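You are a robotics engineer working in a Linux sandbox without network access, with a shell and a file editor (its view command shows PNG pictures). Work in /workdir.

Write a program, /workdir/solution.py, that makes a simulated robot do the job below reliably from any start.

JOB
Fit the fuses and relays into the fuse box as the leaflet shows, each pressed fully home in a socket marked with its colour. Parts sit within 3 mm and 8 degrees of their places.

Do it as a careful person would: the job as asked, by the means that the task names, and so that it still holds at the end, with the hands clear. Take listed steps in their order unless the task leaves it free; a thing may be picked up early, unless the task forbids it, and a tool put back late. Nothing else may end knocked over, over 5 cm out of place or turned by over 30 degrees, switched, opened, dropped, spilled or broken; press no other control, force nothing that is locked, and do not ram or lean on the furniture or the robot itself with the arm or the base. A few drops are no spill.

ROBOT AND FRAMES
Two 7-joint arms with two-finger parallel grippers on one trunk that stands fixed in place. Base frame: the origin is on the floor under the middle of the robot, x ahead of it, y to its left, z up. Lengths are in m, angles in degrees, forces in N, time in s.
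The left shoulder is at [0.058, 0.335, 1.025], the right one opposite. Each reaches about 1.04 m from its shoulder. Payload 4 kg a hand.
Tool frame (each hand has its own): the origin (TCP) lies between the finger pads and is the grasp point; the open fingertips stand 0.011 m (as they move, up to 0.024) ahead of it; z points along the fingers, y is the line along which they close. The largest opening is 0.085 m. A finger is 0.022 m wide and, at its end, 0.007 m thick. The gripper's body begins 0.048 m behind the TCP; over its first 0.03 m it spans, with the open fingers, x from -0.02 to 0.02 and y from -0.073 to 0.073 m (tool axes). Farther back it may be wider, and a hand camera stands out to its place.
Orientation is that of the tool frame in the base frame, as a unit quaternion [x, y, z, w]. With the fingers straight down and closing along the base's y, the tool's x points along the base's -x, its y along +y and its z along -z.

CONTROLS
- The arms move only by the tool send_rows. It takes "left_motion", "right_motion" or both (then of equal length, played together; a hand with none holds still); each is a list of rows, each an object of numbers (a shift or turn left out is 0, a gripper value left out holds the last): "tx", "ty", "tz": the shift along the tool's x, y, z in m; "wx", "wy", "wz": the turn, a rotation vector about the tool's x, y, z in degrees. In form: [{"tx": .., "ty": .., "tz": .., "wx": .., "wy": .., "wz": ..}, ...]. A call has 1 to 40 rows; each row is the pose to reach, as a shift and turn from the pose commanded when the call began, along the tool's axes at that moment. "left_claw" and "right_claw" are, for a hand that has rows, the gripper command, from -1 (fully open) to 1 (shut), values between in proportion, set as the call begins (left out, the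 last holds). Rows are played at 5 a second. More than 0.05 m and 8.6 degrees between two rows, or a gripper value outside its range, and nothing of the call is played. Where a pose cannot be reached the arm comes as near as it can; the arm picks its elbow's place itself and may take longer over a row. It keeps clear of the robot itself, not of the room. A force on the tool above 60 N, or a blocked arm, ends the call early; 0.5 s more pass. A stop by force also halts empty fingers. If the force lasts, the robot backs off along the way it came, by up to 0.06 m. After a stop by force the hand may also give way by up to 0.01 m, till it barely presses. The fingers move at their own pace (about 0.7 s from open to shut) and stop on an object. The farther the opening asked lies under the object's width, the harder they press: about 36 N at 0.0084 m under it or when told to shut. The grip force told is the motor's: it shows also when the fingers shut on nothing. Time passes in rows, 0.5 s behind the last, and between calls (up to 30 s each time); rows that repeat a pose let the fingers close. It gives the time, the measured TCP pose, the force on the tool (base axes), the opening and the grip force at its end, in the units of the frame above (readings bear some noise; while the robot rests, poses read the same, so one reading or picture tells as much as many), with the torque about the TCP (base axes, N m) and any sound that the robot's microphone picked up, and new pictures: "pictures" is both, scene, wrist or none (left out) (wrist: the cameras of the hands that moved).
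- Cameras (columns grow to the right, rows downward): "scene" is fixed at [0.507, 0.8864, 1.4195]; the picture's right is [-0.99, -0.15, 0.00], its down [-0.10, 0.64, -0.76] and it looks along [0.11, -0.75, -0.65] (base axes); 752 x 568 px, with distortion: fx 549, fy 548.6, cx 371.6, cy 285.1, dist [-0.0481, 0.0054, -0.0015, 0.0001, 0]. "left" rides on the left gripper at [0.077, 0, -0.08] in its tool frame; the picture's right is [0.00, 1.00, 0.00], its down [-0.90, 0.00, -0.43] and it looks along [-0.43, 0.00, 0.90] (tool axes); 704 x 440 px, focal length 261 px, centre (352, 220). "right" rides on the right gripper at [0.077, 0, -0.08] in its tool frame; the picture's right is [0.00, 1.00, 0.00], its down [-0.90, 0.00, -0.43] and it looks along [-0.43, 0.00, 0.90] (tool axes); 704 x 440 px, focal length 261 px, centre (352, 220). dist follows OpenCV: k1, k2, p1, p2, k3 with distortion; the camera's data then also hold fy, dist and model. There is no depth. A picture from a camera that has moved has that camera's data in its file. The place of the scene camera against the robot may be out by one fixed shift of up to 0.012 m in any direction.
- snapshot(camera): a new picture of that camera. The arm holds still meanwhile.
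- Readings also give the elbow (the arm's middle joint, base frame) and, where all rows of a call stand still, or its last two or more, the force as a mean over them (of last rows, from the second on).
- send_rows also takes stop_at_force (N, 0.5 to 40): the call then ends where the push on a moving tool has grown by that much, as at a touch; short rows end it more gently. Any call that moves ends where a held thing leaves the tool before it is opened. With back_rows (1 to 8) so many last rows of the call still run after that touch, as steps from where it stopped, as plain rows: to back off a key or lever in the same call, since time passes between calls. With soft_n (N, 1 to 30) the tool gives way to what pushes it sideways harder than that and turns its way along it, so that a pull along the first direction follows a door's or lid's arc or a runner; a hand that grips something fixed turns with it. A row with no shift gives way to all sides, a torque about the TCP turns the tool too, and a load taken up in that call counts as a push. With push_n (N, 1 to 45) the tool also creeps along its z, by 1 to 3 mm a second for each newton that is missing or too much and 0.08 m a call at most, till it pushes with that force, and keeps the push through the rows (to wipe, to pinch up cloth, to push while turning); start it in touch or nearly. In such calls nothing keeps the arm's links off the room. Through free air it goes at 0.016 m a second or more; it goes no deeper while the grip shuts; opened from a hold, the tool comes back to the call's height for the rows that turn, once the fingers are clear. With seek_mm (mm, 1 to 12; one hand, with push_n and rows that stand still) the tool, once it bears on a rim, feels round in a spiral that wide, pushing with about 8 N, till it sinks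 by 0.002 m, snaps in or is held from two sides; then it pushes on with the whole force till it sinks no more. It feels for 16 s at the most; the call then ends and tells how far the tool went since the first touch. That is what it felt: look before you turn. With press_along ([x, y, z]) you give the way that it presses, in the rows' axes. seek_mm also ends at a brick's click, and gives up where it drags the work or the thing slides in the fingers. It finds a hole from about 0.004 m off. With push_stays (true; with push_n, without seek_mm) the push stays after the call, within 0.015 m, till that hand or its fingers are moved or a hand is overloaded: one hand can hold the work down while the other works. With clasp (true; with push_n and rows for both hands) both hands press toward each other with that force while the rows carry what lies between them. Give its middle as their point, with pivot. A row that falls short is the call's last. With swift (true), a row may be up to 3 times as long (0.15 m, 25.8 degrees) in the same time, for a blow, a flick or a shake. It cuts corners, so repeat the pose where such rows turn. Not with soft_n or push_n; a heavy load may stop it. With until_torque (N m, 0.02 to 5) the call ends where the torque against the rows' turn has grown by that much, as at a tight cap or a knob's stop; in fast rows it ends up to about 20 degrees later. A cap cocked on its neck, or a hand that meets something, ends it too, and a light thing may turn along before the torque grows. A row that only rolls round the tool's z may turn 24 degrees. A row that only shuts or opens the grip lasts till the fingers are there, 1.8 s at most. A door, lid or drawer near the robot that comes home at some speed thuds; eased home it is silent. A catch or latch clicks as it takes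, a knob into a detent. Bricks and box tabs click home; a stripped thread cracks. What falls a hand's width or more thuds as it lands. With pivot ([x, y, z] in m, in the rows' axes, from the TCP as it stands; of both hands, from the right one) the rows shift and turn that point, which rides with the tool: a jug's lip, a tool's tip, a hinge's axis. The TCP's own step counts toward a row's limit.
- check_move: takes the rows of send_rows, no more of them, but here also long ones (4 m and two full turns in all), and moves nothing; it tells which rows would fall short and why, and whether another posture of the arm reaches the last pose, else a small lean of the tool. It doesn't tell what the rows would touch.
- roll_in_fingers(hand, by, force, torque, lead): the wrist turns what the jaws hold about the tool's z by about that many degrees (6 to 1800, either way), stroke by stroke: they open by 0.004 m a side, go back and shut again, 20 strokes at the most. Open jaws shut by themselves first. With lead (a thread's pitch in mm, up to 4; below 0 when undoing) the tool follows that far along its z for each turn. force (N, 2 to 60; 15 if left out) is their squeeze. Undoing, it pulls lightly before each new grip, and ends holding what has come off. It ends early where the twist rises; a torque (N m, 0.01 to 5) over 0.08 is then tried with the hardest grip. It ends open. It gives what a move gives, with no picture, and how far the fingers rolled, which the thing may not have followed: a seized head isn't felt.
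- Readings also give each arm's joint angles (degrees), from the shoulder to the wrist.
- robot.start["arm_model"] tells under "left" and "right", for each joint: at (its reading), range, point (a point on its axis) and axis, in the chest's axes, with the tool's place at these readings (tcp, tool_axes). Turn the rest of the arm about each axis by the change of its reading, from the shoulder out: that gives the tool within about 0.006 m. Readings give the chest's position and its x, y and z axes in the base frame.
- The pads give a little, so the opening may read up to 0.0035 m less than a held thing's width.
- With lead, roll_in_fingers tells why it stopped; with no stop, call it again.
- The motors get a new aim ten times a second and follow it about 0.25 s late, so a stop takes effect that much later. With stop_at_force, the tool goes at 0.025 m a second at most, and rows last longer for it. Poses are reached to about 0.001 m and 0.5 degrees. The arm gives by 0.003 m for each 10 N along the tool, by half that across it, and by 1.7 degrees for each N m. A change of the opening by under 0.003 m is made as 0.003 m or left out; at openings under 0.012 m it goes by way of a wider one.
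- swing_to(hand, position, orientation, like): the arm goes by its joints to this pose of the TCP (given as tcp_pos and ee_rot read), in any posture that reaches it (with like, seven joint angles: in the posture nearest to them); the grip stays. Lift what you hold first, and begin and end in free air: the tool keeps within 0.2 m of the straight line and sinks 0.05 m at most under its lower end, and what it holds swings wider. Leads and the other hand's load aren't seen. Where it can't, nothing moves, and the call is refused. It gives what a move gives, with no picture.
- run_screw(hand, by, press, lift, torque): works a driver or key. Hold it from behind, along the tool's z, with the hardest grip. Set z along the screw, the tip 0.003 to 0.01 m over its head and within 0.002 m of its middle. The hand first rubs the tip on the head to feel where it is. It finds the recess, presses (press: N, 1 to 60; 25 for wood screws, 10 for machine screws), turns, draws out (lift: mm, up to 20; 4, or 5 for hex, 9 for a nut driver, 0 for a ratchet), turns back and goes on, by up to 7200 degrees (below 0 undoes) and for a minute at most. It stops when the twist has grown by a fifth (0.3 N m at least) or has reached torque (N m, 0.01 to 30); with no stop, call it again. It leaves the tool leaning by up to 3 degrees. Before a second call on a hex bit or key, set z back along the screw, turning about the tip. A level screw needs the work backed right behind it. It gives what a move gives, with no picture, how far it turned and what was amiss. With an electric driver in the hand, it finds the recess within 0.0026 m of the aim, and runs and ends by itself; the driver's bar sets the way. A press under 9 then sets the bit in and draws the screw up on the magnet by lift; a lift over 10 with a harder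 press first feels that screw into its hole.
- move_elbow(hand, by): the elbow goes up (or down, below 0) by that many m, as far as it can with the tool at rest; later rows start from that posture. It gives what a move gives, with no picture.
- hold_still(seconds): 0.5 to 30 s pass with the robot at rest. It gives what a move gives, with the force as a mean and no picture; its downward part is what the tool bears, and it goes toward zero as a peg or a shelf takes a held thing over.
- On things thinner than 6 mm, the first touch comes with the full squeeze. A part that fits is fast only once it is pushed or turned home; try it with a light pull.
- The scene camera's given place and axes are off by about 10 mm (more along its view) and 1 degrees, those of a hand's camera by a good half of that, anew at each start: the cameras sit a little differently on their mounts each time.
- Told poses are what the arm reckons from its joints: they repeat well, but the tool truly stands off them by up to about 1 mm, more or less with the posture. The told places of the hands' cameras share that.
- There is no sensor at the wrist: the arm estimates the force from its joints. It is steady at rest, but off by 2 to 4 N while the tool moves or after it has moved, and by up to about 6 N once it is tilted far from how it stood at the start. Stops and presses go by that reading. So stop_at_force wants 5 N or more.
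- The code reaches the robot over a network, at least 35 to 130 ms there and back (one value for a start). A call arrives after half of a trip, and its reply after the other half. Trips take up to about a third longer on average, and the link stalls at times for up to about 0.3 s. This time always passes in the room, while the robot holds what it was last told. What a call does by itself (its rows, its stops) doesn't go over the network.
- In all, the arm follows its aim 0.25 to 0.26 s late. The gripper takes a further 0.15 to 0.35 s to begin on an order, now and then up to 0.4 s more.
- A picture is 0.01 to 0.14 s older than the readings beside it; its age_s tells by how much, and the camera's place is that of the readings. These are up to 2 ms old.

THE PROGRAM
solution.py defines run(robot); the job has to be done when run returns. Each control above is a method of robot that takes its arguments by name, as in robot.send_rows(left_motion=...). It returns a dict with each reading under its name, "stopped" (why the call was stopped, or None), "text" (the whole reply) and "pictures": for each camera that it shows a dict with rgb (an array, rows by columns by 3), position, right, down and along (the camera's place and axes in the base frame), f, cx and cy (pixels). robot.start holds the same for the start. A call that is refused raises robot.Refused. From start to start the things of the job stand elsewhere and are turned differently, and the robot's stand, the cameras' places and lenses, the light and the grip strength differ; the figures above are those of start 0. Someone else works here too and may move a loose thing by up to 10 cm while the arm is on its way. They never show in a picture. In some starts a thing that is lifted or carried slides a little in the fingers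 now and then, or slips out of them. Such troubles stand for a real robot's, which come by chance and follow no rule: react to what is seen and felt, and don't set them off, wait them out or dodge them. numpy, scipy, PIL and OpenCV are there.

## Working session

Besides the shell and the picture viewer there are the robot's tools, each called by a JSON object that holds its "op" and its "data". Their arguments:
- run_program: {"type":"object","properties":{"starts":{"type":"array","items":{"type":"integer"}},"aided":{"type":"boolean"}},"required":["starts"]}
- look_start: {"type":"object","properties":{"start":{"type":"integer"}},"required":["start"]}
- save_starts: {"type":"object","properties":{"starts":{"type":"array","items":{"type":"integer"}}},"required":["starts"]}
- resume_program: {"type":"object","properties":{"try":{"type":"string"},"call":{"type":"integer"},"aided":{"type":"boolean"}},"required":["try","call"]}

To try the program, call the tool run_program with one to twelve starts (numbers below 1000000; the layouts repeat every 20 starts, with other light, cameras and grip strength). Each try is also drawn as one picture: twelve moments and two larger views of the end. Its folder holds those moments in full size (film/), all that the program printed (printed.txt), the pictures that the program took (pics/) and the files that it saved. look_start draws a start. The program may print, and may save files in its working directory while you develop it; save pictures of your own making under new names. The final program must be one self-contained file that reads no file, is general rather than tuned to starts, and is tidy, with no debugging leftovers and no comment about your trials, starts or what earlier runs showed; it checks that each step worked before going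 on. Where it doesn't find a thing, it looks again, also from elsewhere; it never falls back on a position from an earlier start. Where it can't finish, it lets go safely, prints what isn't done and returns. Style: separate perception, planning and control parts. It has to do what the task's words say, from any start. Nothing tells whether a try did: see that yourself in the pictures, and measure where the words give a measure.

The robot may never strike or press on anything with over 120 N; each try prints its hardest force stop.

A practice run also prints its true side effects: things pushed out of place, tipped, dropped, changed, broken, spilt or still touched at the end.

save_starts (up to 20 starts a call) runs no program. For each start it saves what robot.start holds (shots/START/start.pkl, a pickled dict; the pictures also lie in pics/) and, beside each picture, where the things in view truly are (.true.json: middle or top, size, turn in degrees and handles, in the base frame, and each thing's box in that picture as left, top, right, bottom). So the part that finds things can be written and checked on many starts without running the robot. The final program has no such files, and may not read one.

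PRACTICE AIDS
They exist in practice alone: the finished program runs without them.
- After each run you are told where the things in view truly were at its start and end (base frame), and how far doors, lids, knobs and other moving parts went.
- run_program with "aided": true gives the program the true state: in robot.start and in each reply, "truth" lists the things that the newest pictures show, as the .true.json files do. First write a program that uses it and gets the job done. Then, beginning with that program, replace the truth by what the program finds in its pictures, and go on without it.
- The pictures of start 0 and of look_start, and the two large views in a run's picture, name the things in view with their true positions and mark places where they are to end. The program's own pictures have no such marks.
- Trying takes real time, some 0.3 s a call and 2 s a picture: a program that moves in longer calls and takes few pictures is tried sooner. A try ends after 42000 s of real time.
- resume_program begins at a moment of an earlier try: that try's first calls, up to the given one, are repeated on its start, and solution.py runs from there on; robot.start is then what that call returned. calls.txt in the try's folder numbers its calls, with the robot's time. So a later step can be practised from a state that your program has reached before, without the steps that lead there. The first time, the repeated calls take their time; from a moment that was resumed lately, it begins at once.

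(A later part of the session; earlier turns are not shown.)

```bash
cd /workdir && cat dev/src/c_parts.py
```

```text
# ======================================================================================
# Perception: the parts
# ======================================================================================

class Shape:
    """The edges of a kind of part, to be matched with pictures in many poses at once."""

    def __init__(self, kind):
        self.kind, half, axes, edges = kind, kind.half, np.eye(3), []
        for a, b, c in ((0, 1, 2), (1, 2, 0), (2, 0, 1)):
            for sb, sc in itertools.product((1, -1), repeat=2):
                middle, way = sb * half[b] * axes[b] + sc * half[c] * axes[c], half[a] * axes[a]
                edges.append((middle - way, middle + way, b + 3 * (sb < 0), c + 3 * (sc < 0)))
        for plate in kind.blades + kind.nubs:
            low, high = np.array(plate.low), np.array(plate.high)
            thin = np.argmin(high - low)
            low[thin] = high[thin] = (low[thin] + high[thin]) / 2
            root_a, tip_a, tip_b, root_b = low, [high[0], *low[1:]], high, [low[0], *high[1:]]
            sides = [(root_a, tip_a), (root_b, tip_b)] if plate in kind.blades else []
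            edges += [(np.array(start), np.array(end), 6, 7) for start, end in [(tip_a, tip_b), *sides]]
        rows, spacing = [], np.linalg.norm(half) / 3.6
        for start, end, *faces in edges:
            length = np.linalg.norm(end - start)
            count = max(2, round(length / spacing))
            rows += [(start + share * (end - start), (end - start) / length, faces, length / count / MM)
                     for share in np.linspace(0.5, count - 0.5, count) / count * 0.9 + 0.05]
        self.points, self.ways, self.faces, self.lengths = (np.array(column) for column in zip(*rows))
        self.on_blades = self.faces[:, 0] == 6
        self.normals = np.vstack([axes, -axes])
        self.narrow = np.tile([2 * np.delete(half, a).min() for a in range(3)], 2)

    def facing(self, eyes):
        """For eyes in the part's frame: the narrow side of each face as an angle, below zero for back faces."""
        sights = eyes[:, None] - self.normals * self.kind.half
        return (sights * self.normals).sum(-1) / (sights ** 2).sum(-1) * self.narrow

    def project(self, frames, view):
        """Points (box frame), pixels, directions across the edges, and the edge length that each point shows."""
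        eyes = apply(inverse(frames), view.camera[None, :3, 3])[:, 0]
        shown = np.hstack([self.facing(eyes) * view.focal > 2, np.tile([True, False], (len(frames), 1))])
        weight = np.array([0.0, 1.0, 0.5])[shown[:, self.faces].sum(-1)] * self.lengths
        ray = self.points[self.on_blades] - eyes[:, None]
        ends = (np.array([-1, 1])[:, None, None, None] * self.kind.half - eyes[:, None]) / (ray + 1e-12)
        weight[:, self.on_blades] *= ends.min(0).max(-1) > np.minimum(ends.max(0).min(-1), 1)
        points = apply(frames, self.points)
        pixels = view.project(points)
        along = view.project(apply(frames, self.points + MM * self.ways)) - pixels
        depth = np.maximum((points - view.camera[:3, 3]) @ view.camera[:3, 2], MM)
        weight *= np.minimum(np.linalg.norm(along, axis=-1) * depth / view.focal / MM, 1)
        weight *= sample(view.free, pixels) > 0.99
        return points, pixels, unit(along)[..., ::-1] * [-1, 1], weight

    def rough_scores(self, frames, shifts, views):
        """A score with a wide basin for each pose and shift: how well the pictures' edges line up with the model's."""
        total = np.zeros((len(frames), len(shifts)))
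        for view in views:
            _, pixels, across, weight = self.project(frames, view)
            moves = np.float32(view.project(frames[0, :3, 3] + shifts) - view.project(frames[0, :3, 3]))
            which, point = np.nonzero(weight > 0)
            u, v = across[which, point].T
            grain = sample(view.grain, np.float32(pixels[which, point])[:, None] + moves)
            doubled = np.float32(np.stack([u * u - v * v, 2 * u * v], 1) * weight[which, point, None])
            np.add.at(total, which, (grain @ doubled[..., None])[..., 0])
        return total

    def match(self, frames, view, reach):
        """For each edge point: how far the nearest colour edge lies across it, and how clear that edge is."""
        points, pixels, across, weight = self.project(frames, view)
        used = weight > 0
        steps = np.arange(-reach - 1.25, reach + 1.3, 0.5)
        lines, along = pixels[used][:, None] + steps[:, None] * across[used][:, None], across[used][:, ::-1] * [-1, 1]
        profile = sample(view.colour, lines + 0.8 * along[:, None]) + sample(view.colour, lines - 0.8 * along[:, None])
        rise, steps = np.linalg.norm(profile[:, 3:] - profile[:, :-3], axis=-1) / 2, steps[1:-2] + 0.25
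        tops = np.pad((rise[:, 1:-1] >= rise[:, :-2]) & (rise[:, 1:-1] >= rise[:, 2:]), ((0, 0), (1, 1)))
        clear = tops * rise ** 2 / (rise ** 2 + 14 ** 2)
        ranking = clear * rise ** 0.25 * np.exp(-0.5 * (steps / reach) ** 2)
        offsets, clarity = np.zeros((2,) + weight.shape)
        offsets[used] = peak(ranking, rise, steps)[0]
        clarity[used] = np.take_along_axis(clear, ranking.argmax(1)[:, None], 1)[:, 0]
        return points, across, weight, offsets, clarity

    def refine(self, frames, views, doubt, reaches=(4, 3, 2, 1.5), axes=np.eye(3)):
        """Poses moved onto the edges. doubt: how far each may be off, as shifts and turns along the axes."""
        guess, frames = frames, frames.copy()
        spread = np.kron(np.eye(2), axes) / np.asarray(doubt)[..., None, :]
        prior = spread @ np.swapaxes(spread, -1, -2)
        for reach in reaches:
            slopes, wanted, trust = [], [], []
            for view in views:
                points, across, weight, offsets, clarity = self.match(frames, view, reach)
                local = (points - view.camera[:3, 3]) @ view.camera[:3, :3]
                depth = np.maximum(local[..., 2:], MM)
                slope = np.concatenate([across, -(across * local[..., :2]).sum(-1, keepdims=True) / depth], -1)
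                slope = (slope * view.focal / depth) @ view.camera[:3, :3].T
                slopes.append(np.concatenate([slope, np.cross(points - frames[:, None, :3, 3], slope)], -1))
                wanted.append(offsets)
                trust.append(weight / self.lengths.max() * clarity)
            slopes, wanted, trust = (np.concatenate(each, 1) for each in (slopes, wanted, trust))
            drift = np.hstack([frames[:, :3, 3] - guess[:, :3, 3],
                               turn_of(frames[:, :3, :3] @ guess[:, :3, :3].transpose(0, 2, 1))])[..., None]
            move = np.zeros((len(frames), 6, 1))
            for _ in range(4):
                left = wanted - (slopes @ move)[..., 0]
                weighed = slopes.transpose(0, 2, 1) * (trust / (1 + (3 * left / reach) ** 2))[:, None]
                move = np.linalg.solve(weighed @ slopes + prior, weighed @ wanted[..., None] - prior @ drift)
            frames = pose(turn(move[:, 3:, 0]) @ frames[:, :3, :3], frames[:, :3, 3] + move[:, :3, 0])
        return frames

    def scores(self, frames, views):
        """Edge length (mm, per view) that the pictures confirm, less what they deny; and the share confirmed."""
        confirmed, shown = np.zeros((2, len(frames)))
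        for view in views:
            _, _, weight, offsets, clarity = self.match(frames, view, 2)
            confirmed += (weight * clarity * np.exp(-0.5 * (offsets / 0.9) ** 2)).sum(1)
            shown += weight.sum(1)
        return (confirmed - 0.4 * shown) / len(views), confirmed / (shown + 12)

    def face_pixels(self, frame, view):
        """Pixels spread over each face of the body that the view shows well."""
        shown = self.facing(apply(inverse(frame), view.camera[None, :3, 3]))[0] * view.focal > 4
        grid = np.array(list(itertools.product(np.linspace(-0.65, 0.65, 4), repeat=2)))
        faces = [np.insert(grid, i % 3, 1 - 2 * (i // 3), axis=1) * self.kind.half for i in np.flatnonzero(shown)]
        faces = [view.project(apply(frame, face)) for face in faces]
        return [pixels[sample(view.free, pixels) > 0.99] for pixels in faces]


SHAPES = {kind: Shape(kind) for kind in KINDS}
LOOSE = np.array([6 * MM] * 3 + [0.3] * 3)
LEVEL = np.array([6 * MM, 6 * MM, 0.15 * MM, 0.005, 0.005, 0.3])


def tones(rgb):
    """Lightness and two colour differences, all little changed by shade."""
    r, g, b = np.moveaxis(rgb, -1, 0)
    total = r + g + b + 90
    return np.stack([0.4 * np.log(total), 2.4 * (r - g) / total, 2.4 * ((r + g) / 2 - b) / total], -1)


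def oddity(view, sockets):
    """How much each pixel of a view from above differs from both its row and its column, from 0 to 1.

    Rails, rims, grain and table edges all run along one of the two, so little but the parts is left.
    On the black box, whatever is bright and not a label, a contact or a fitted part is odd.
    """
    image, free = tones(cv2.GaussianBlur(view.colour, (0, 0), 1.0))[::2, ::2], view.free[::2, ::2]
    step, taps = round(0.95 / (view.camera[2, 3] - FLOOR_Z)), 8
    (height, width), pad = free.shape, step * taps
    wide = np.pad(np.where(free[..., None] > 0, image, np.nan), ((pad, pad), (pad, pad), (0, 0)), constant_values=np.nan)
    differences = []
    for down, right in ((0, step), (step, 0)):
        line = np.sort(np.stack([wide[pad + k * down:][:height, pad + k * right:][:, :width]
                                 for k in range(-taps, taps + 1)], -1), -1)
        median = np.take_along_axis(line, np.isfinite(line).sum(-1, keepdims=True) // 2, -1)[..., 0]
        differences.append(np.linalg.norm(image - median, axis=-1))
    odd = cv2.resize(np.float32(np.nan_to_num(np.minimum(*differences))), view.free.shape[::-1])
    odd = odd / (odd + 0.07)
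    box = view.silhouette([HOUSING, *FITTINGS, *box_blocks(sockets)], margin=2)
    if (box * view.free).any():
        black = np.median(view.light[box * view.free > 0])
        odd[box] = np.clip((view.light[box] - 1.4 * black - 35) / 50, 0, 0.9)
        odd[view.silhouette(FITTINGS + [block for socket in sockets for block in socket.bright_blocks], margin=2)] = 0
    return odd * view.free


def ground_z(points):
    on_tray = ((points[..., :2] > TRAY.low[:2]) & (points[..., :2] < TRAY.high[:2])).all(-1)
    on_box = ((points[..., :2] > HOUSING.low[:2]) & (points[..., :2] < HOUSING.high[:2])).all(-1)
    return np.where(on_box, 0.0, np.where(on_tray, FLOOR_Z, TABLE_Z))


def rest_height(kind, rot):
    """How high the middle of a part so turned lies over its lowest point."""
    return -(rot[..., 2, :] @ np.vstack([kind.body.corners, kind.plug.corners]).T).min(-1)


def attitudes(kind):
    """How a part may lie: flat, on its blades, on its head, leaning, on its side."""
    pitches = (0, 90, -90) if kind is RELAY else (0, 90, -90, -45)
    return [about([0, 1, 0], pitch) for pitch in pitches] + ([] if kind is RELAY else [about([1, 0, 0], 90)])


def levelled(kind, frames):
    """The nearest poses that rest squarely on the ground."""
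    tops = np.argmax(np.abs(frames[:, 2, :3]), 1)
    ups = frames[np.arange(len(frames)), :3, tops]
    ups = ups * np.sign(ups[:, 2:])
    rot = turn(unit(np.cross(ups, UP)) * np.arccos(np.clip(ups[:, 2:], -1, 1))) @ frames[:, :3, :3]
    return pose(rot, np.column_stack([frames[:, :2, 3], ground_z(frames[:, :3, 3]) + rest_height(kind, rot)]))


def settle(kind, frames, views, reaches=(3, 2, 1.5)):
    """The best of the poses after fitting, with its scores; one that rests squarely is preferred."""
    shape = SHAPES[kind]
    loose = shape.refine(frames, views, LOOSE, reaches)
    frames = np.concatenate([shape.refine(levelled(kind, np.concatenate([frames, loose])), views, LEVEL, reaches), loose])
    scores, shares = shape.scores(frames, views)
    lowest = frames[:, 2, 3] - rest_height(kind, frames[:, :3, :3]) - TABLE_Z
    scores[-len(loose):] -= 0.12 * np.abs(scores[-len(loose):]) + 2 + np.maximum(-lowest[-len(loose):] / MM - 2, 0) * 5
    scores -= 14 * np.maximum(frames[:, 2, 0], 0)
    best = scores.argmax()
    square = levelled(kind, frames[best, None])[0]
    distance, angle = gap_between(frames[best], square)
    return square if distance < 2.5 * MM and angle < 6 else frames[best], scores[best], shares[best]


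def fit_part(kind, spot, views):
    """The pose in which a part of this kind near the spot best explains the views, with its scores."""
    shape, steps = SHAPES[kind], round(kind.tip / 0.0036)
    shifts = np.array(list(itertools.product(range(-steps, steps + 1), range(-steps, steps + 1), [0]))) * 2.8 * MM
    chosen = []
    for lying in attitudes(kind):
        span = 360 if abs(lying[2, 0]) < 0.9 else 360 / kind.turns
        frames = pose(about(UP, np.arange(0, span, 15.0)) @ lying, [*spot[:2], ground_z(spot) + rest_height(kind, lying)])
        rough = shape.rough_scores(frames, shifts, views)
        turns = np.argsort(-rough.max(1))[:5 if not chosen else 2]
        chosen.append(shifted(frames[turns], shifts[rough[turns].argmax(1)]))
    frames = shape.refine(np.concatenate(chosen), views, LOOSE * [1, 1, 0.3, 0.3, 0.3, 1], (4, 3, 2))
    best = frames[np.argsort(-shape.scores(frames, views)[0])[:2]]
    flips = [np.eye(3), about(UP, 180)] + ([about(axis, s) for axis in (UP, [0, 1, 0]) for s in (90, -90)]
                                           if kind is RELAY else [])
    return settle(kind, (best[:, None] @ pose(np.array(flips))).reshape(-1, 4, 4), views)


def paint(kind, frame, views):
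    """The body's colour as a complex number: hue as its angle, saturation as its size.

    Glare and overexposure only ever bleach, so the most saturated pixels tell the most.
    """
    found = []
    for view in views:
        inside = cv2.erode(np.uint8(view.silhouette([kind.body], frame)), np.ones((3, 3), np.uint8)) * view.free > 0
        values = view.colour[inside]
        values = values[(values.max(1) < 243) & (values.max(1) > 30)] / view.white
        if len(values) > 12:
            r, g, b = values.T
            chroma = (r - (g + b) / 2 + 0.866j * (g - b)) / (values.max(1) + 12)
            found.append(chroma[np.abs(chroma) >= np.percentile(np.abs(chroma), 50)])
    means = sorted((np.median(some.real) + 1j * np.median(some.imag) for some in found), key=abs)
    return np.mean(means[-2:]) if means else 0j


PAINTS = {SMALL: {"red": (2, 0.7), "tan": (35, 0.41), "yellow": (50, 0.59), "green": (132, 0.53), "blue": (-147, 0.6)},
          LARGE: {"red": (2, 0.76), "orange": (24, 0.72), "blue": (-142, 0.65)},
          RELAY: {"purple": (-101, 0.51), "yellow": (44, 0.74), "green": (133, 0.53), "grey": (0, 0.0)}}


def colour_cost(kind, colour, seen):
    """How unlike the named colour the seen paint is; about 1 is ordinary."""
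    hue, saturation = PAINTS[kind][colour]
    if not saturation:
        return (abs(seen) / 0.15) ** 2
    return (np.degrees(np.angle(seen * np.exp(-1j * np.radians(hue)))) / 12) ** 2 + ((abs(seen) - saturation) / 0.17) ** 2


def likeness(kind, frame, views, odd):
    """How much the faces look like those of a part: evenly coloured and unlike the ground."""
    faces = [(view, pixels) for view in views for pixels in SHAPES[kind].face_pixels(frame, view) if len(pixels) > 7]
    if not faces:
        return 0.0
    colours = [sample(view.colour, pixels) for view, pixels in faces]
    even = np.mean([np.mean(np.linalg.norm(each - np.median(each, 0), axis=1) < 25) for each in colours])
    return min(even / 0.7, 1) * min(np.mean([sample(odd[view], pixels).mean() for view, pixels in faces]) / 0.5, 1)


def nearest_views(spot, views, blocks, count=4):
    around = spot + 0.008 * np.array([[1, 1, 0], [1, -1, 0], [-1, 1, 0], [-1, -1, 0]])
    showing = [view for view in views
               if (view.sees(around) & in_line_of_sight(view.camera[:3, 3], around, blocks)).sum() >= 3]
    return sorted(showing, key=lambda view: np.linalg.norm(view.camera[:3, 3] - spot))[:count]


def find_parts(views, sockets, area, tries):
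    """Fits a part at each spot of the area that stands out in the views from above, the most striking first."""
    xs, ys = (np.arange(low, high, 2 * MM) for low, high in zip(area.low[:2], area.high[:2]))
    grid = np.stack(np.meshgrid(xs, ys, [0.0], indexing="ij"), -1)[:, :, 0]
    grid[..., 2] = ground_z(grid)
    layers = [(grid + 0.005 * UP, 2.2), (grid + 0.018 * UP, 4.5)]
    odd = {view: oddity(view, sockets) for view in views}
    left = {view: image.copy() for view, image in odd.items()}
    pixels = [{view: np.float32(view.project(points)) for view in views} for points, _ in layers]
    counts = [sum(sample(view.free, layer[view]) for view in views) for layer in pixels]
    spent, parts, stale = np.zeros(grid.shape[:2], bool), [], True
    for _ in range(tries):
        if stale:
            maps = np.array([cv2.GaussianBlur(sum(sample(left[view], layer[view]) for view in views) / (count + 0.3),
                                              (0, 0), size) * (1 + size / 10)
                             for layer, count, (_, size) in zip(pixels, counts, layers)])
        level, i, j = np.unravel_index(np.argmax(maps * ~spent), maps.shape)
        spot, stale = layers[level][0][i, j], False
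        if maps[level, i, j] < 0.3:
            break
        spent |= np.linalg.norm(grid[..., :2] - spot[:2], axis=-1) < 0.011
        some = nearest_views(spot, views, [HOUSING])
        if len(some) < 2:
            continue
        fits = [(kind, *fit_part(kind, spot, some)) for kind in KINDS]
        dbg("seed", spot=spot, strength=maps[level, i, j], fits=[(f[2], f[3]) for f in fits], views=len(some))
        for kind, frame, score, share in fits:
            quality = share * (0.6 + 0.4 * likeness(kind, frame, some, odd))
            if quality > 0.45:
                parts.append((score * quality, Part(kind, frame, quality, paint(kind, frame, some))))
            if quality > 0.58 and score == max(fit[2] for fit in fits):
                stale = True
                for view in views:
                    left[view][view.silhouette([kind.body, kind.plug], frame, 3)] = 0
    kept = []
    for _, part in sorted(parts, key=lambda entry: -entry[0]):
        if not any(part.overlaps(other) for other in kept):
            kept.append(part)
    return kept


def name_parts(finds, sockets):
    """The finds that best make up the parts for the open sockets, each given its colour."""
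    wanted = [socket for socket in sockets if not socket.filled]
    costs = np.full((len(wanted), len(finds) + len(wanted)), 30.0)
    for (i, socket), (j, find) in itertools.product(enumerate(wanted), enumerate(finds)):
        fits = find.kind is socket.kind
        costs[i, j] = colour_cost(find.kind, socket.colour, find.paint) + 50 * (0.8 - find.quality) if fits else 99
    parts = []
    for i, j in zip(*linear_sum_assignment(costs)):
        if j < len(finds):
            finds[j].colour = wanted[i].colour
            parts.append(finds[j])
    return parts
```

```bash
cd /workdir && cat dev/src/d_kin.py && cat dev/src/f_arm.py
```

```text
# ======================================================================================
# Planning: reach, clearance, grasps
# ======================================================================================

class Chain:
    """Kinematics of one arm, from the robot's own arm model. base is the robot's pose in the box frame."""

    SEEDS = np.radians([[0, 40, swivel, 75, 0, 55, roll] for swivel in (-25, 20) for roll in (-110, 0, 120)])

    def __init__(self, start, hand, base):
        self.base = base
        model = start["arm_model"][hand]
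        chest = pose(np.array(start["chest axes"]).T, start["chest position"])
        self.zero = np.radians(model["at"])
        self.low, self.high = np.radians(model["range"]).T + np.radians([[7], [-7]])
        self.low[3] += np.radians(8)
        self.points = apply(chest, np.array(model["point"]))
        self.axes = unit(np.array(model["axis"]) @ chest[:3, :3].T)
        self.tool = chest @ pose(turn(turn_of(np.array(model["tool_axes"]).T)), model["tcp"])
        self.cross = np.cross(np.eye(3), self.axes[:, None])

    def forward(self, joints):
        """Tool poses, joint places and joint axes for rows of joint angles."""
        count = len(joints)
        angles = (joints - self.zero)[..., None, None]
        steps = np.eye(3) + np.sin(angles) * self.cross + (1 - np.cos(angles)) * (self.cross @ self.cross)
        rot, shift = np.tile(self.base[:3, :3], (count, 1, 1)), self.base[:3, 3]
        points, axes = np.empty((count, 7, 3)), np.empty((count, 7, 3))
        for i in range(7):
            points[:, i], axes[:, i] = rot @ self.points[i] + shift, rot @ self.axes[i]
            rot = rot @ steps[:, i]
            shift = points[:, i] - rot @ self.points[i]
        return pose(rot, shift) @ self.tool, points, axes

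    def jacobian(self, joints):
        tools, points, axes = self.forward(joints)
        return tools, np.concatenate([np.cross(axes, tools[:, None, :3, 3] - points), axes], 2).transpose(0, 2, 1)

    def bend(self, joints):
        """Each joint's angle as a share of its range, from -1 to 1."""
        return (2 * joints - self.low - self.high) / (self.high - self.low)

    def solve(self, goals, joints, rounds=30, easing=0.15):
        """Damped least squares from the given joints; returns the joints and what is left of the error."""
        scale = np.array([1, 1, 1, 0.3, 0.3, 0.3])
        for left in range(rounds, -1, -1):
            tools, jac = self.jacobian(joints)
            miss = scale * np.concatenate([goals[:, :3, 3] - tools[:, :3, 3],
                                           turn_of(goals[:, :3, :3] @ tools[:, :3, :3].transpose(0, 2, 1))], 1)
            size = np.linalg.norm(miss, axis=1)
            if not left:
                return joints, size
            jac, bend = jac * scale[:, None], self.bend(joints)
            free = (jac * np.clip(1 - bend ** 6, 0.02, 1)[:, None]).transpose(0, 2, 1)
            ease = -easing * (left > 4) * (bend ** 3 + 0.3 * bend * [0, 0, 1, 0, 1, 0, 0])
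            miss = miss * np.minimum(1, 0.12 / (size + 1e-9))[:, None] - (jac @ ease[..., None])[..., 0]
            step = (free @ np.linalg.solve(jac @ free + 1e-4 * np.eye(6), miss[..., None]))[..., 0] + ease
            step *= np.minimum(1, 0.5 / (np.abs(step).max(1, keepdims=True) + 1e-9))
            joints = np.clip(joints + step, self.low, self.high)

    def within_reach(self, goals):
        """A quick test: whether the wrist would stand neither too near to the shoulder nor too far from it."""
        wrists = apply(goals, apply(inverse(self.tool), self.points[5:6]))[:, 0]
        distance = np.linalg.norm(wrists - apply(self.base, self.points[1:2]), axis=1)
        return (distance > 0.25) & (distance < 0.725)

    def postures(self, goals):
        """The easiest posture for each goal and its cost, which is infinite out of reach."""
        seeds = len(self.SEEDS)
        joints, miss = self.solve(np.repeat(goals, seeds, 0), np.tile(self.SEEDS, (len(goals), 1)))
        cost = np.where(miss < MM, (self.bend(joints) ** 4).sum(1), np.inf).reshape(-1, seeds)
        best = cost.argmin(1)
        return joints.reshape(-1, seeds, 7)[np.arange(len(goals)), best], cost.min(1)

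    def strains(self, goals):
        """How hard each goal is on the arm; infinite out of reach."""
        goals = goals.reshape(-1, 4, 4)
        costs, near = np.full(len(goals), np.inf), self.within_reach(goals)
        if near.any():
            costs[near] = self.postures(goals[near])[1]
        return costs

    def follow(self, path, joints):
        """The postures along a path from the given one, and the largest miss on the way."""
        trail, worst = [], 0.0
        for goal in path:
            joints, miss = self.solve(goal[None], np.atleast_2d(joints), rounds=6, easing=0.1)
            trail.append(joints[0])
            worst = max(worst, miss[0])
        return np.array(trail), worst

    def spheres(self, joints):
        """Middles and radii of spheres that enclose the arm and its hand, for rows of joint angles."""
        tools, points, _ = self.forward(joints)
        share = np.linspace(0, 1, 6)[:, None]
        limbs = [points[:, None, a] * (1 - share) + points[:, None, b] * share for a, b in ((1, 3), (3, 5))]
        hand = MM * np.array([[0, 0, 5, 30], [0, 38, -15, 28], [0, -38, -15, 28], [0, 40, -60, 36], [0, -40, -60, 36],
                              [72, 0, -98, 30], [-30, 0, -100, 36], [0, 0, -110, 42], [50, 22, -150, 38],
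                              [50, -22, -150, 38], [0, 0, -160, 45], [0, 0, -210, 50], [0, 0, -260, 55]])
        return np.concatenate(limbs + [apply(tools, hand[:, :3])], 1), np.r_[np.full(12, 0.06), hand[:, 3]]


def arms_apart(chain, joints, other_chain, other_joints):
    """The gap between one arm in each of several postures and the other arm."""
    (mine, my_radii), (theirs, their_radii) = chain.spheres(joints), other_chain.spheres(other_joints[None])
    apart = np.linalg.norm(mine[:, :, None] - theirs[:, None], axis=-1) - my_radii[:, None] - their_radii
    return apart.min((1, 2))


def eased(count):
    """Shares of a way for count rows, with a slow end."""
    steps = np.r_[np.ones(max(count - 2, 0)), [0.7, 0.3][-min(count, 2):]]
    return np.cumsum(steps) / steps.sum()


def straight_path(start, goal, step=0.045, extra_roll=0.0, pivot=(0, 0, 0)):
    """Poses from start to goal. The pivot (tool frame) goes straight; the tool tips over and rolls on the way."""
    z0, z1 = start[:3, 2], goal[:3, 2]
    tip = unit(np.cross(z0, z1)) * np.arctan2(np.linalg.norm(np.cross(z0, z1)), z0 @ z1)
    roll = turn_of((turn(tip) @ start[:3, :3]).T @ goal[:3, :3])[2] + extra_roll
    begin, end = apply(np.array([start, goal]), np.array([pivot], float))[:, 0]
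    angle = np.hypot(np.linalg.norm(tip), roll)
    rows = max((np.linalg.norm(end - begin) + angle * np.linalg.norm(pivot)) / step, np.degrees(angle) / 8.2)
    share = eased(int(np.ceil(rows)) + 1)[:, None]
    rot = turn(share * tip) @ start[:3, :3] @ turn(share * roll * UP)
    return pose(rot, begin + share * (end - begin) - rot @ pivot)


def looking_at(target, axes, distance):
    """The tool pose with the given axes whose camera looks at target from that distance."""
    camera = axes @ CAMERA_IN_TOOL[:3, :3]
    return pose(axes, target - camera[..., 2] * distance - axes @ CAMERA_IN_TOOL[:3, 3])


@lru_cache(maxsize=64)
def hand_cloud(opening_mm):
    """A few points on the hand's surface, in the tool frame."""
    pads, links = finger_solids(opening_mm * MM)
    return np.vstack([skin(pads, 12 * MM), skin(links + HAND_BODY, 25 * MM)])


class Terrain:
    """A height map of the table, the tray, the box and the parts, in the box frame."""

    ORIGIN, SIZE = np.array([-0.35, -0.85]), (750, 1700)

    def __init__(self, heights=None):
        if heights is None:
            xs = self.ORIGIN[0] + MM * np.arange(self.SIZE[0], dtype=np.float32)
            leaflet = np.clip((xs - TRAY.high[0]) * 1.7, 0, 0.27)
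            self.heights = np.repeat((TABLE_Z + leaflet)[:, None], self.SIZE[1], 1).astype(np.float32)
            self.add([TRAY, PLATE, HOUSING, *RIMS, *RAILS, *FITTINGS, *box_blocks(leaflet_sockets())])
        else:
            self.heights = heights

    def cells(self, points):
        index = np.int32((points[..., :2] - self.ORIGIN) / MM + 0.5)
        return np.clip(index[..., 0], 0, self.SIZE[0] - 1), np.clip(index[..., 1], 0, self.SIZE[1] - 1)

    def add(self, blocks, frame=np.eye(4)):
        for block in blocks:
            corners = apply(frame, block.corners)
            outline = cv2.convexHull(np.stack(self.cells(corners)[::-1], 1))
            left, top, width, height = cv2.boundingRect(outline)
            mask = cv2.fillConvexPoly(np.zeros((height, width), np.uint8), outline - [left, top], 1) > 0
            patch = self.heights[top:top + height, left:left + width]
            patch[mask] = np.maximum(patch[mask], corners[:, 2].max())

    def with_parts(self, parts):
        terrain = Terrain(self.heights.copy())
        for part in parts:
            terrain.add([part.kind.body, part.kind.plug], part.frame)
        return terrain

    def widened(self, by):
        return Terrain(cv2.dilate(self.heights, np.ones((2 * round(by / MM) + 1,) * 2, np.uint8)))

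    def under(self, points):
        return self.heights[self.cells(points)]

    def clearance(self, frames, cloud):
        """How far the cloud, carried by each frame, could sink before it touches."""
        gaps = []
        for some in np.array_split(frames, len(frames) * len(cloud) // 200000 + 1):
            points = apply(some, cloud)
            gaps.append((points[..., 2] - self.under(points)).min(-1))
        return np.concatenate(gaps)


def arched(path, terrain, cloud, margin=0.025):
    """The path raised clear of the terrain, leaving its first pose and reaching its last one vertically."""
    need = np.maximum(margin - terrain.clearance(path, cloud), 0)
    order = np.arange(len(path))
    lift = np.maximum(need[None] - 0.012 * np.maximum(np.abs(order - order[:, None]) - 1, 0), 0).max(1)
    poses = [path[0]]
    for target in [*shifted(path, lift[:, None] * UP), path[-1]]:
        distance, angle = gap_between(poses[-1], target)
        if distance > 0.048:
            pieces = int(distance / 0.04) + 1
            way = (target - poses[-1])[:3, 3]
            poses += [shifted(poses[-1], way * k / pieces) for k in range(1, pieces)]
        if distance > 0.1 * MM or angle > 0.02:
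            poses.append(target)
    return np.array(poses[1:] + [path[-1]])


def routes(chain, joints, start, goal, terrain, cloud):
    """Ways from start to goal that the arm should be able to follow, the plainest first, with its postures."""
    middle = (start[:3, 3] + goal[:3, 3]) / 2
    detour = np.array([min(middle[0], -0.08), middle[1], max(middle[2], 0.14)])
    rolls = (0, 2 * np.pi, -2 * np.pi)
    ways = [straight_path(start, goal, extra_roll=roll) for roll in rolls]
    stops = [pose(tool_axes(heading, 20), detour) for heading in (0, 70, -70)]
    detours = [np.concatenate([straight_path(start, stop, extra_roll=a), straight_path(stop, goal, extra_roll=b)])
               for stop in stops for a in rolls for b in rolls]
    for way in sorted(ways, key=len)[:2] + sorted(detours, key=len)[:8]:
        path = arched(np.concatenate([start[None], way]), terrain, cloud)
        trail, miss = chain.follow(path, joints)
        if miss < 0.012:
            yield path, trail


# ======================================================================================
# Control: one arm
# ======================================================================================

class Hitch(Exception):
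    """A step did not go as planned; the job recovers and tries again."""


class Arm:
    """One arm with its hand and camera. Poses and forces are in the box frame."""

    def __init__(self, robot, hand, base):
        self.robot, self.hand, self.side = robot, hand, HANDS[hand]
        self.chain = Chain(robot.start, hand, base)
        self.mount, self.mask_margin = CAMERA_IN_TOOL, 20
        self.other = None
        self.reading = robot.start

    def read(self, name):
        return np.array(self.reading[f"{self.hand}_{name}"])

    @property
    def told(self):
        """The tool's pose in the robot's base frame."""
        return pose(Rotation.from_quat(self.read("ee_rot")).as_matrix(), self.read("tcp_pos"))

    @property
    def pose(self):
        return self.chain.base @ self.told

    @property
    def joints(self):
        return np.radians(self.read("joint angles"))

    @property
    def opening(self):
        return float(self.read("opening"))

    @property
    def force(self):
        return self.chain.base[:3, :3] @ self.read("wrist_force")

    @property
    def rest(self):
        return self.chain.base @ pose(tool_axes(-25 * self.side, 20), [0.42, 0.5 * self.side, 0.98])

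    def rows(self, path):
        steps = inverse(self.pose) @ path
        values = np.hstack([steps[:, :3, 3], np.degrees(turn_of(steps[:, :3, :3]))])
        return {f"{self.hand}_motion": [dict(zip(("tx", "ty", "tz", "wx", "wy", "wz"), row)) for row in values.tolist()]}

    def send(self, path, opening=None, **options):
        """One call along the path. An opening of 0 grips."""
        if opening is not None:
            options[f"{self.hand}_claw"] = float(np.clip(1 - 2 * opening / FULL_OPENING, -1, 1))
        self.reading = self.robot.send_rows(**self.rows(np.array(path)), **options)
        return self.reading

    def play(self, path, opening=None):
        """Follows a path through free air, in as many calls as it takes."""
        while len(path):
            turned = np.array([gap_between(self.pose, p)[1] for p in path[:40]])
            count = int(np.argmax(np.r_[turned, 180] > 165))
            if self.send(path[:count], opening)["stopped"] or gap_between(self.pose, path[count - 1])[0] > 0.012:
                raise Hitch(f"the {self.hand} arm did not get where it was sent ({self.reading['stopped']})")
            path = path[count:]

    def reaches(self, path):
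        """Asks the robot whether the arm can follow the path."""
        some = np.array(path)[::-1][::len(path) // 40 + 1][::-1]
        return "fall short" not in self.robot.check_move(**self.rows(some))["text"]

    def travel(self, goal, terrain, load=NO_POINTS, opening=None, then=()):
        """Goes to the goal over everything in the way, in a posture that also reaches the poses in then."""
        wide = terrain.widened(0.028)
        widths = {round(width / MM) for width in (self.opening, opening) if width is not None}
        cloud = np.vstack([load] + [hand_cloud(width) for width in widths])
        if not self.try_routes(goal, wide, cloud, opening, then):
            self.change_posture(goal, wide, cloud)
            if not self.try_routes(goal, wide, cloud, opening, then):
                raise Hitch(f"there is no way for the {self.hand} arm")

    def try_routes(self, goal, wide, cloud, opening=None, then=(), make_room=True):
        for path, trail in routes(self.chain, self.joints, self.pose, goal, wide, cloud):
            if arms_apart(self.chain, trail, self.other.chain, self.other.joints).min() < 0.015:
                if not (make_room and self.other.retire(wide)):
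                    continue
            if self.reaches([*path, *then]):
                self.play(path, opening)
                return True
        return False

    def retire(self, wide):
        """Makes room for the other arm. Tells whether it moved."""
        if gap_between(self.pose, self.rest)[0] < 0.02:
            return False
        return self.try_routes(self.rest, wide, hand_cloud(round(self.opening / MM)), make_room=False)

    def change_posture(self, goal, wide, cloud):
        """Swings, high over the table's front edge, into the posture that suits the goal."""
        joints, cost = self.chain.postures(goal[None])
        if not np.isfinite(cost[0]):
            raise Hitch(f"the {self.hand} arm does not reach there")
        self.other.retire(wide)
        high = pose(goal[:3, :3], [min(goal[0, 3], -0.08), goal[1, 3], 0.2])
        near = pose(self.pose[:3, :3], [min(self.pose[0, 3], -0.08), self.pose[1, 3], 0.2])
        self.try_routes(near, wide, cloud)
        like, _ = self.chain.follow(straight_path(goal, high), joints)
        told = inverse(self.chain.base) @ self.chain.forward(like[-1:])[0][0]
        try:
            self.reading = self.robot.swing_to(hand=self.hand, position=told[:3, 3].tolist(),
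                                               orientation=Rotation.from_matrix(told[:3, :3]).as_quat().tolist(),
                                               like=np.degrees(like[-1]).tolist())
        except self.robot.Refused as refusal:
            raise Hitch(f"the {self.hand} arm cannot change its posture") from refusal

    def can_reach(self, goal):
        return bool(np.isfinite(self.chain.strains(goal)).all())

    def look(self):
        picture = self.robot.snapshot(camera=self.hand)["pictures"][self.hand]
        view = View(picture, self.pose @ self.mount)
        pads, links = finger_solids(self.opening)
        view.hide(pads, self.pose, self.mask_margin)
        view.hide(links + HAND_BODY[:1], self.pose, self.mask_margin + 4)
        middles, radii = self.other.chain.spheres(self.other.joints[None])
        view.hide_spheres(middles[0], radii)
        return view
```

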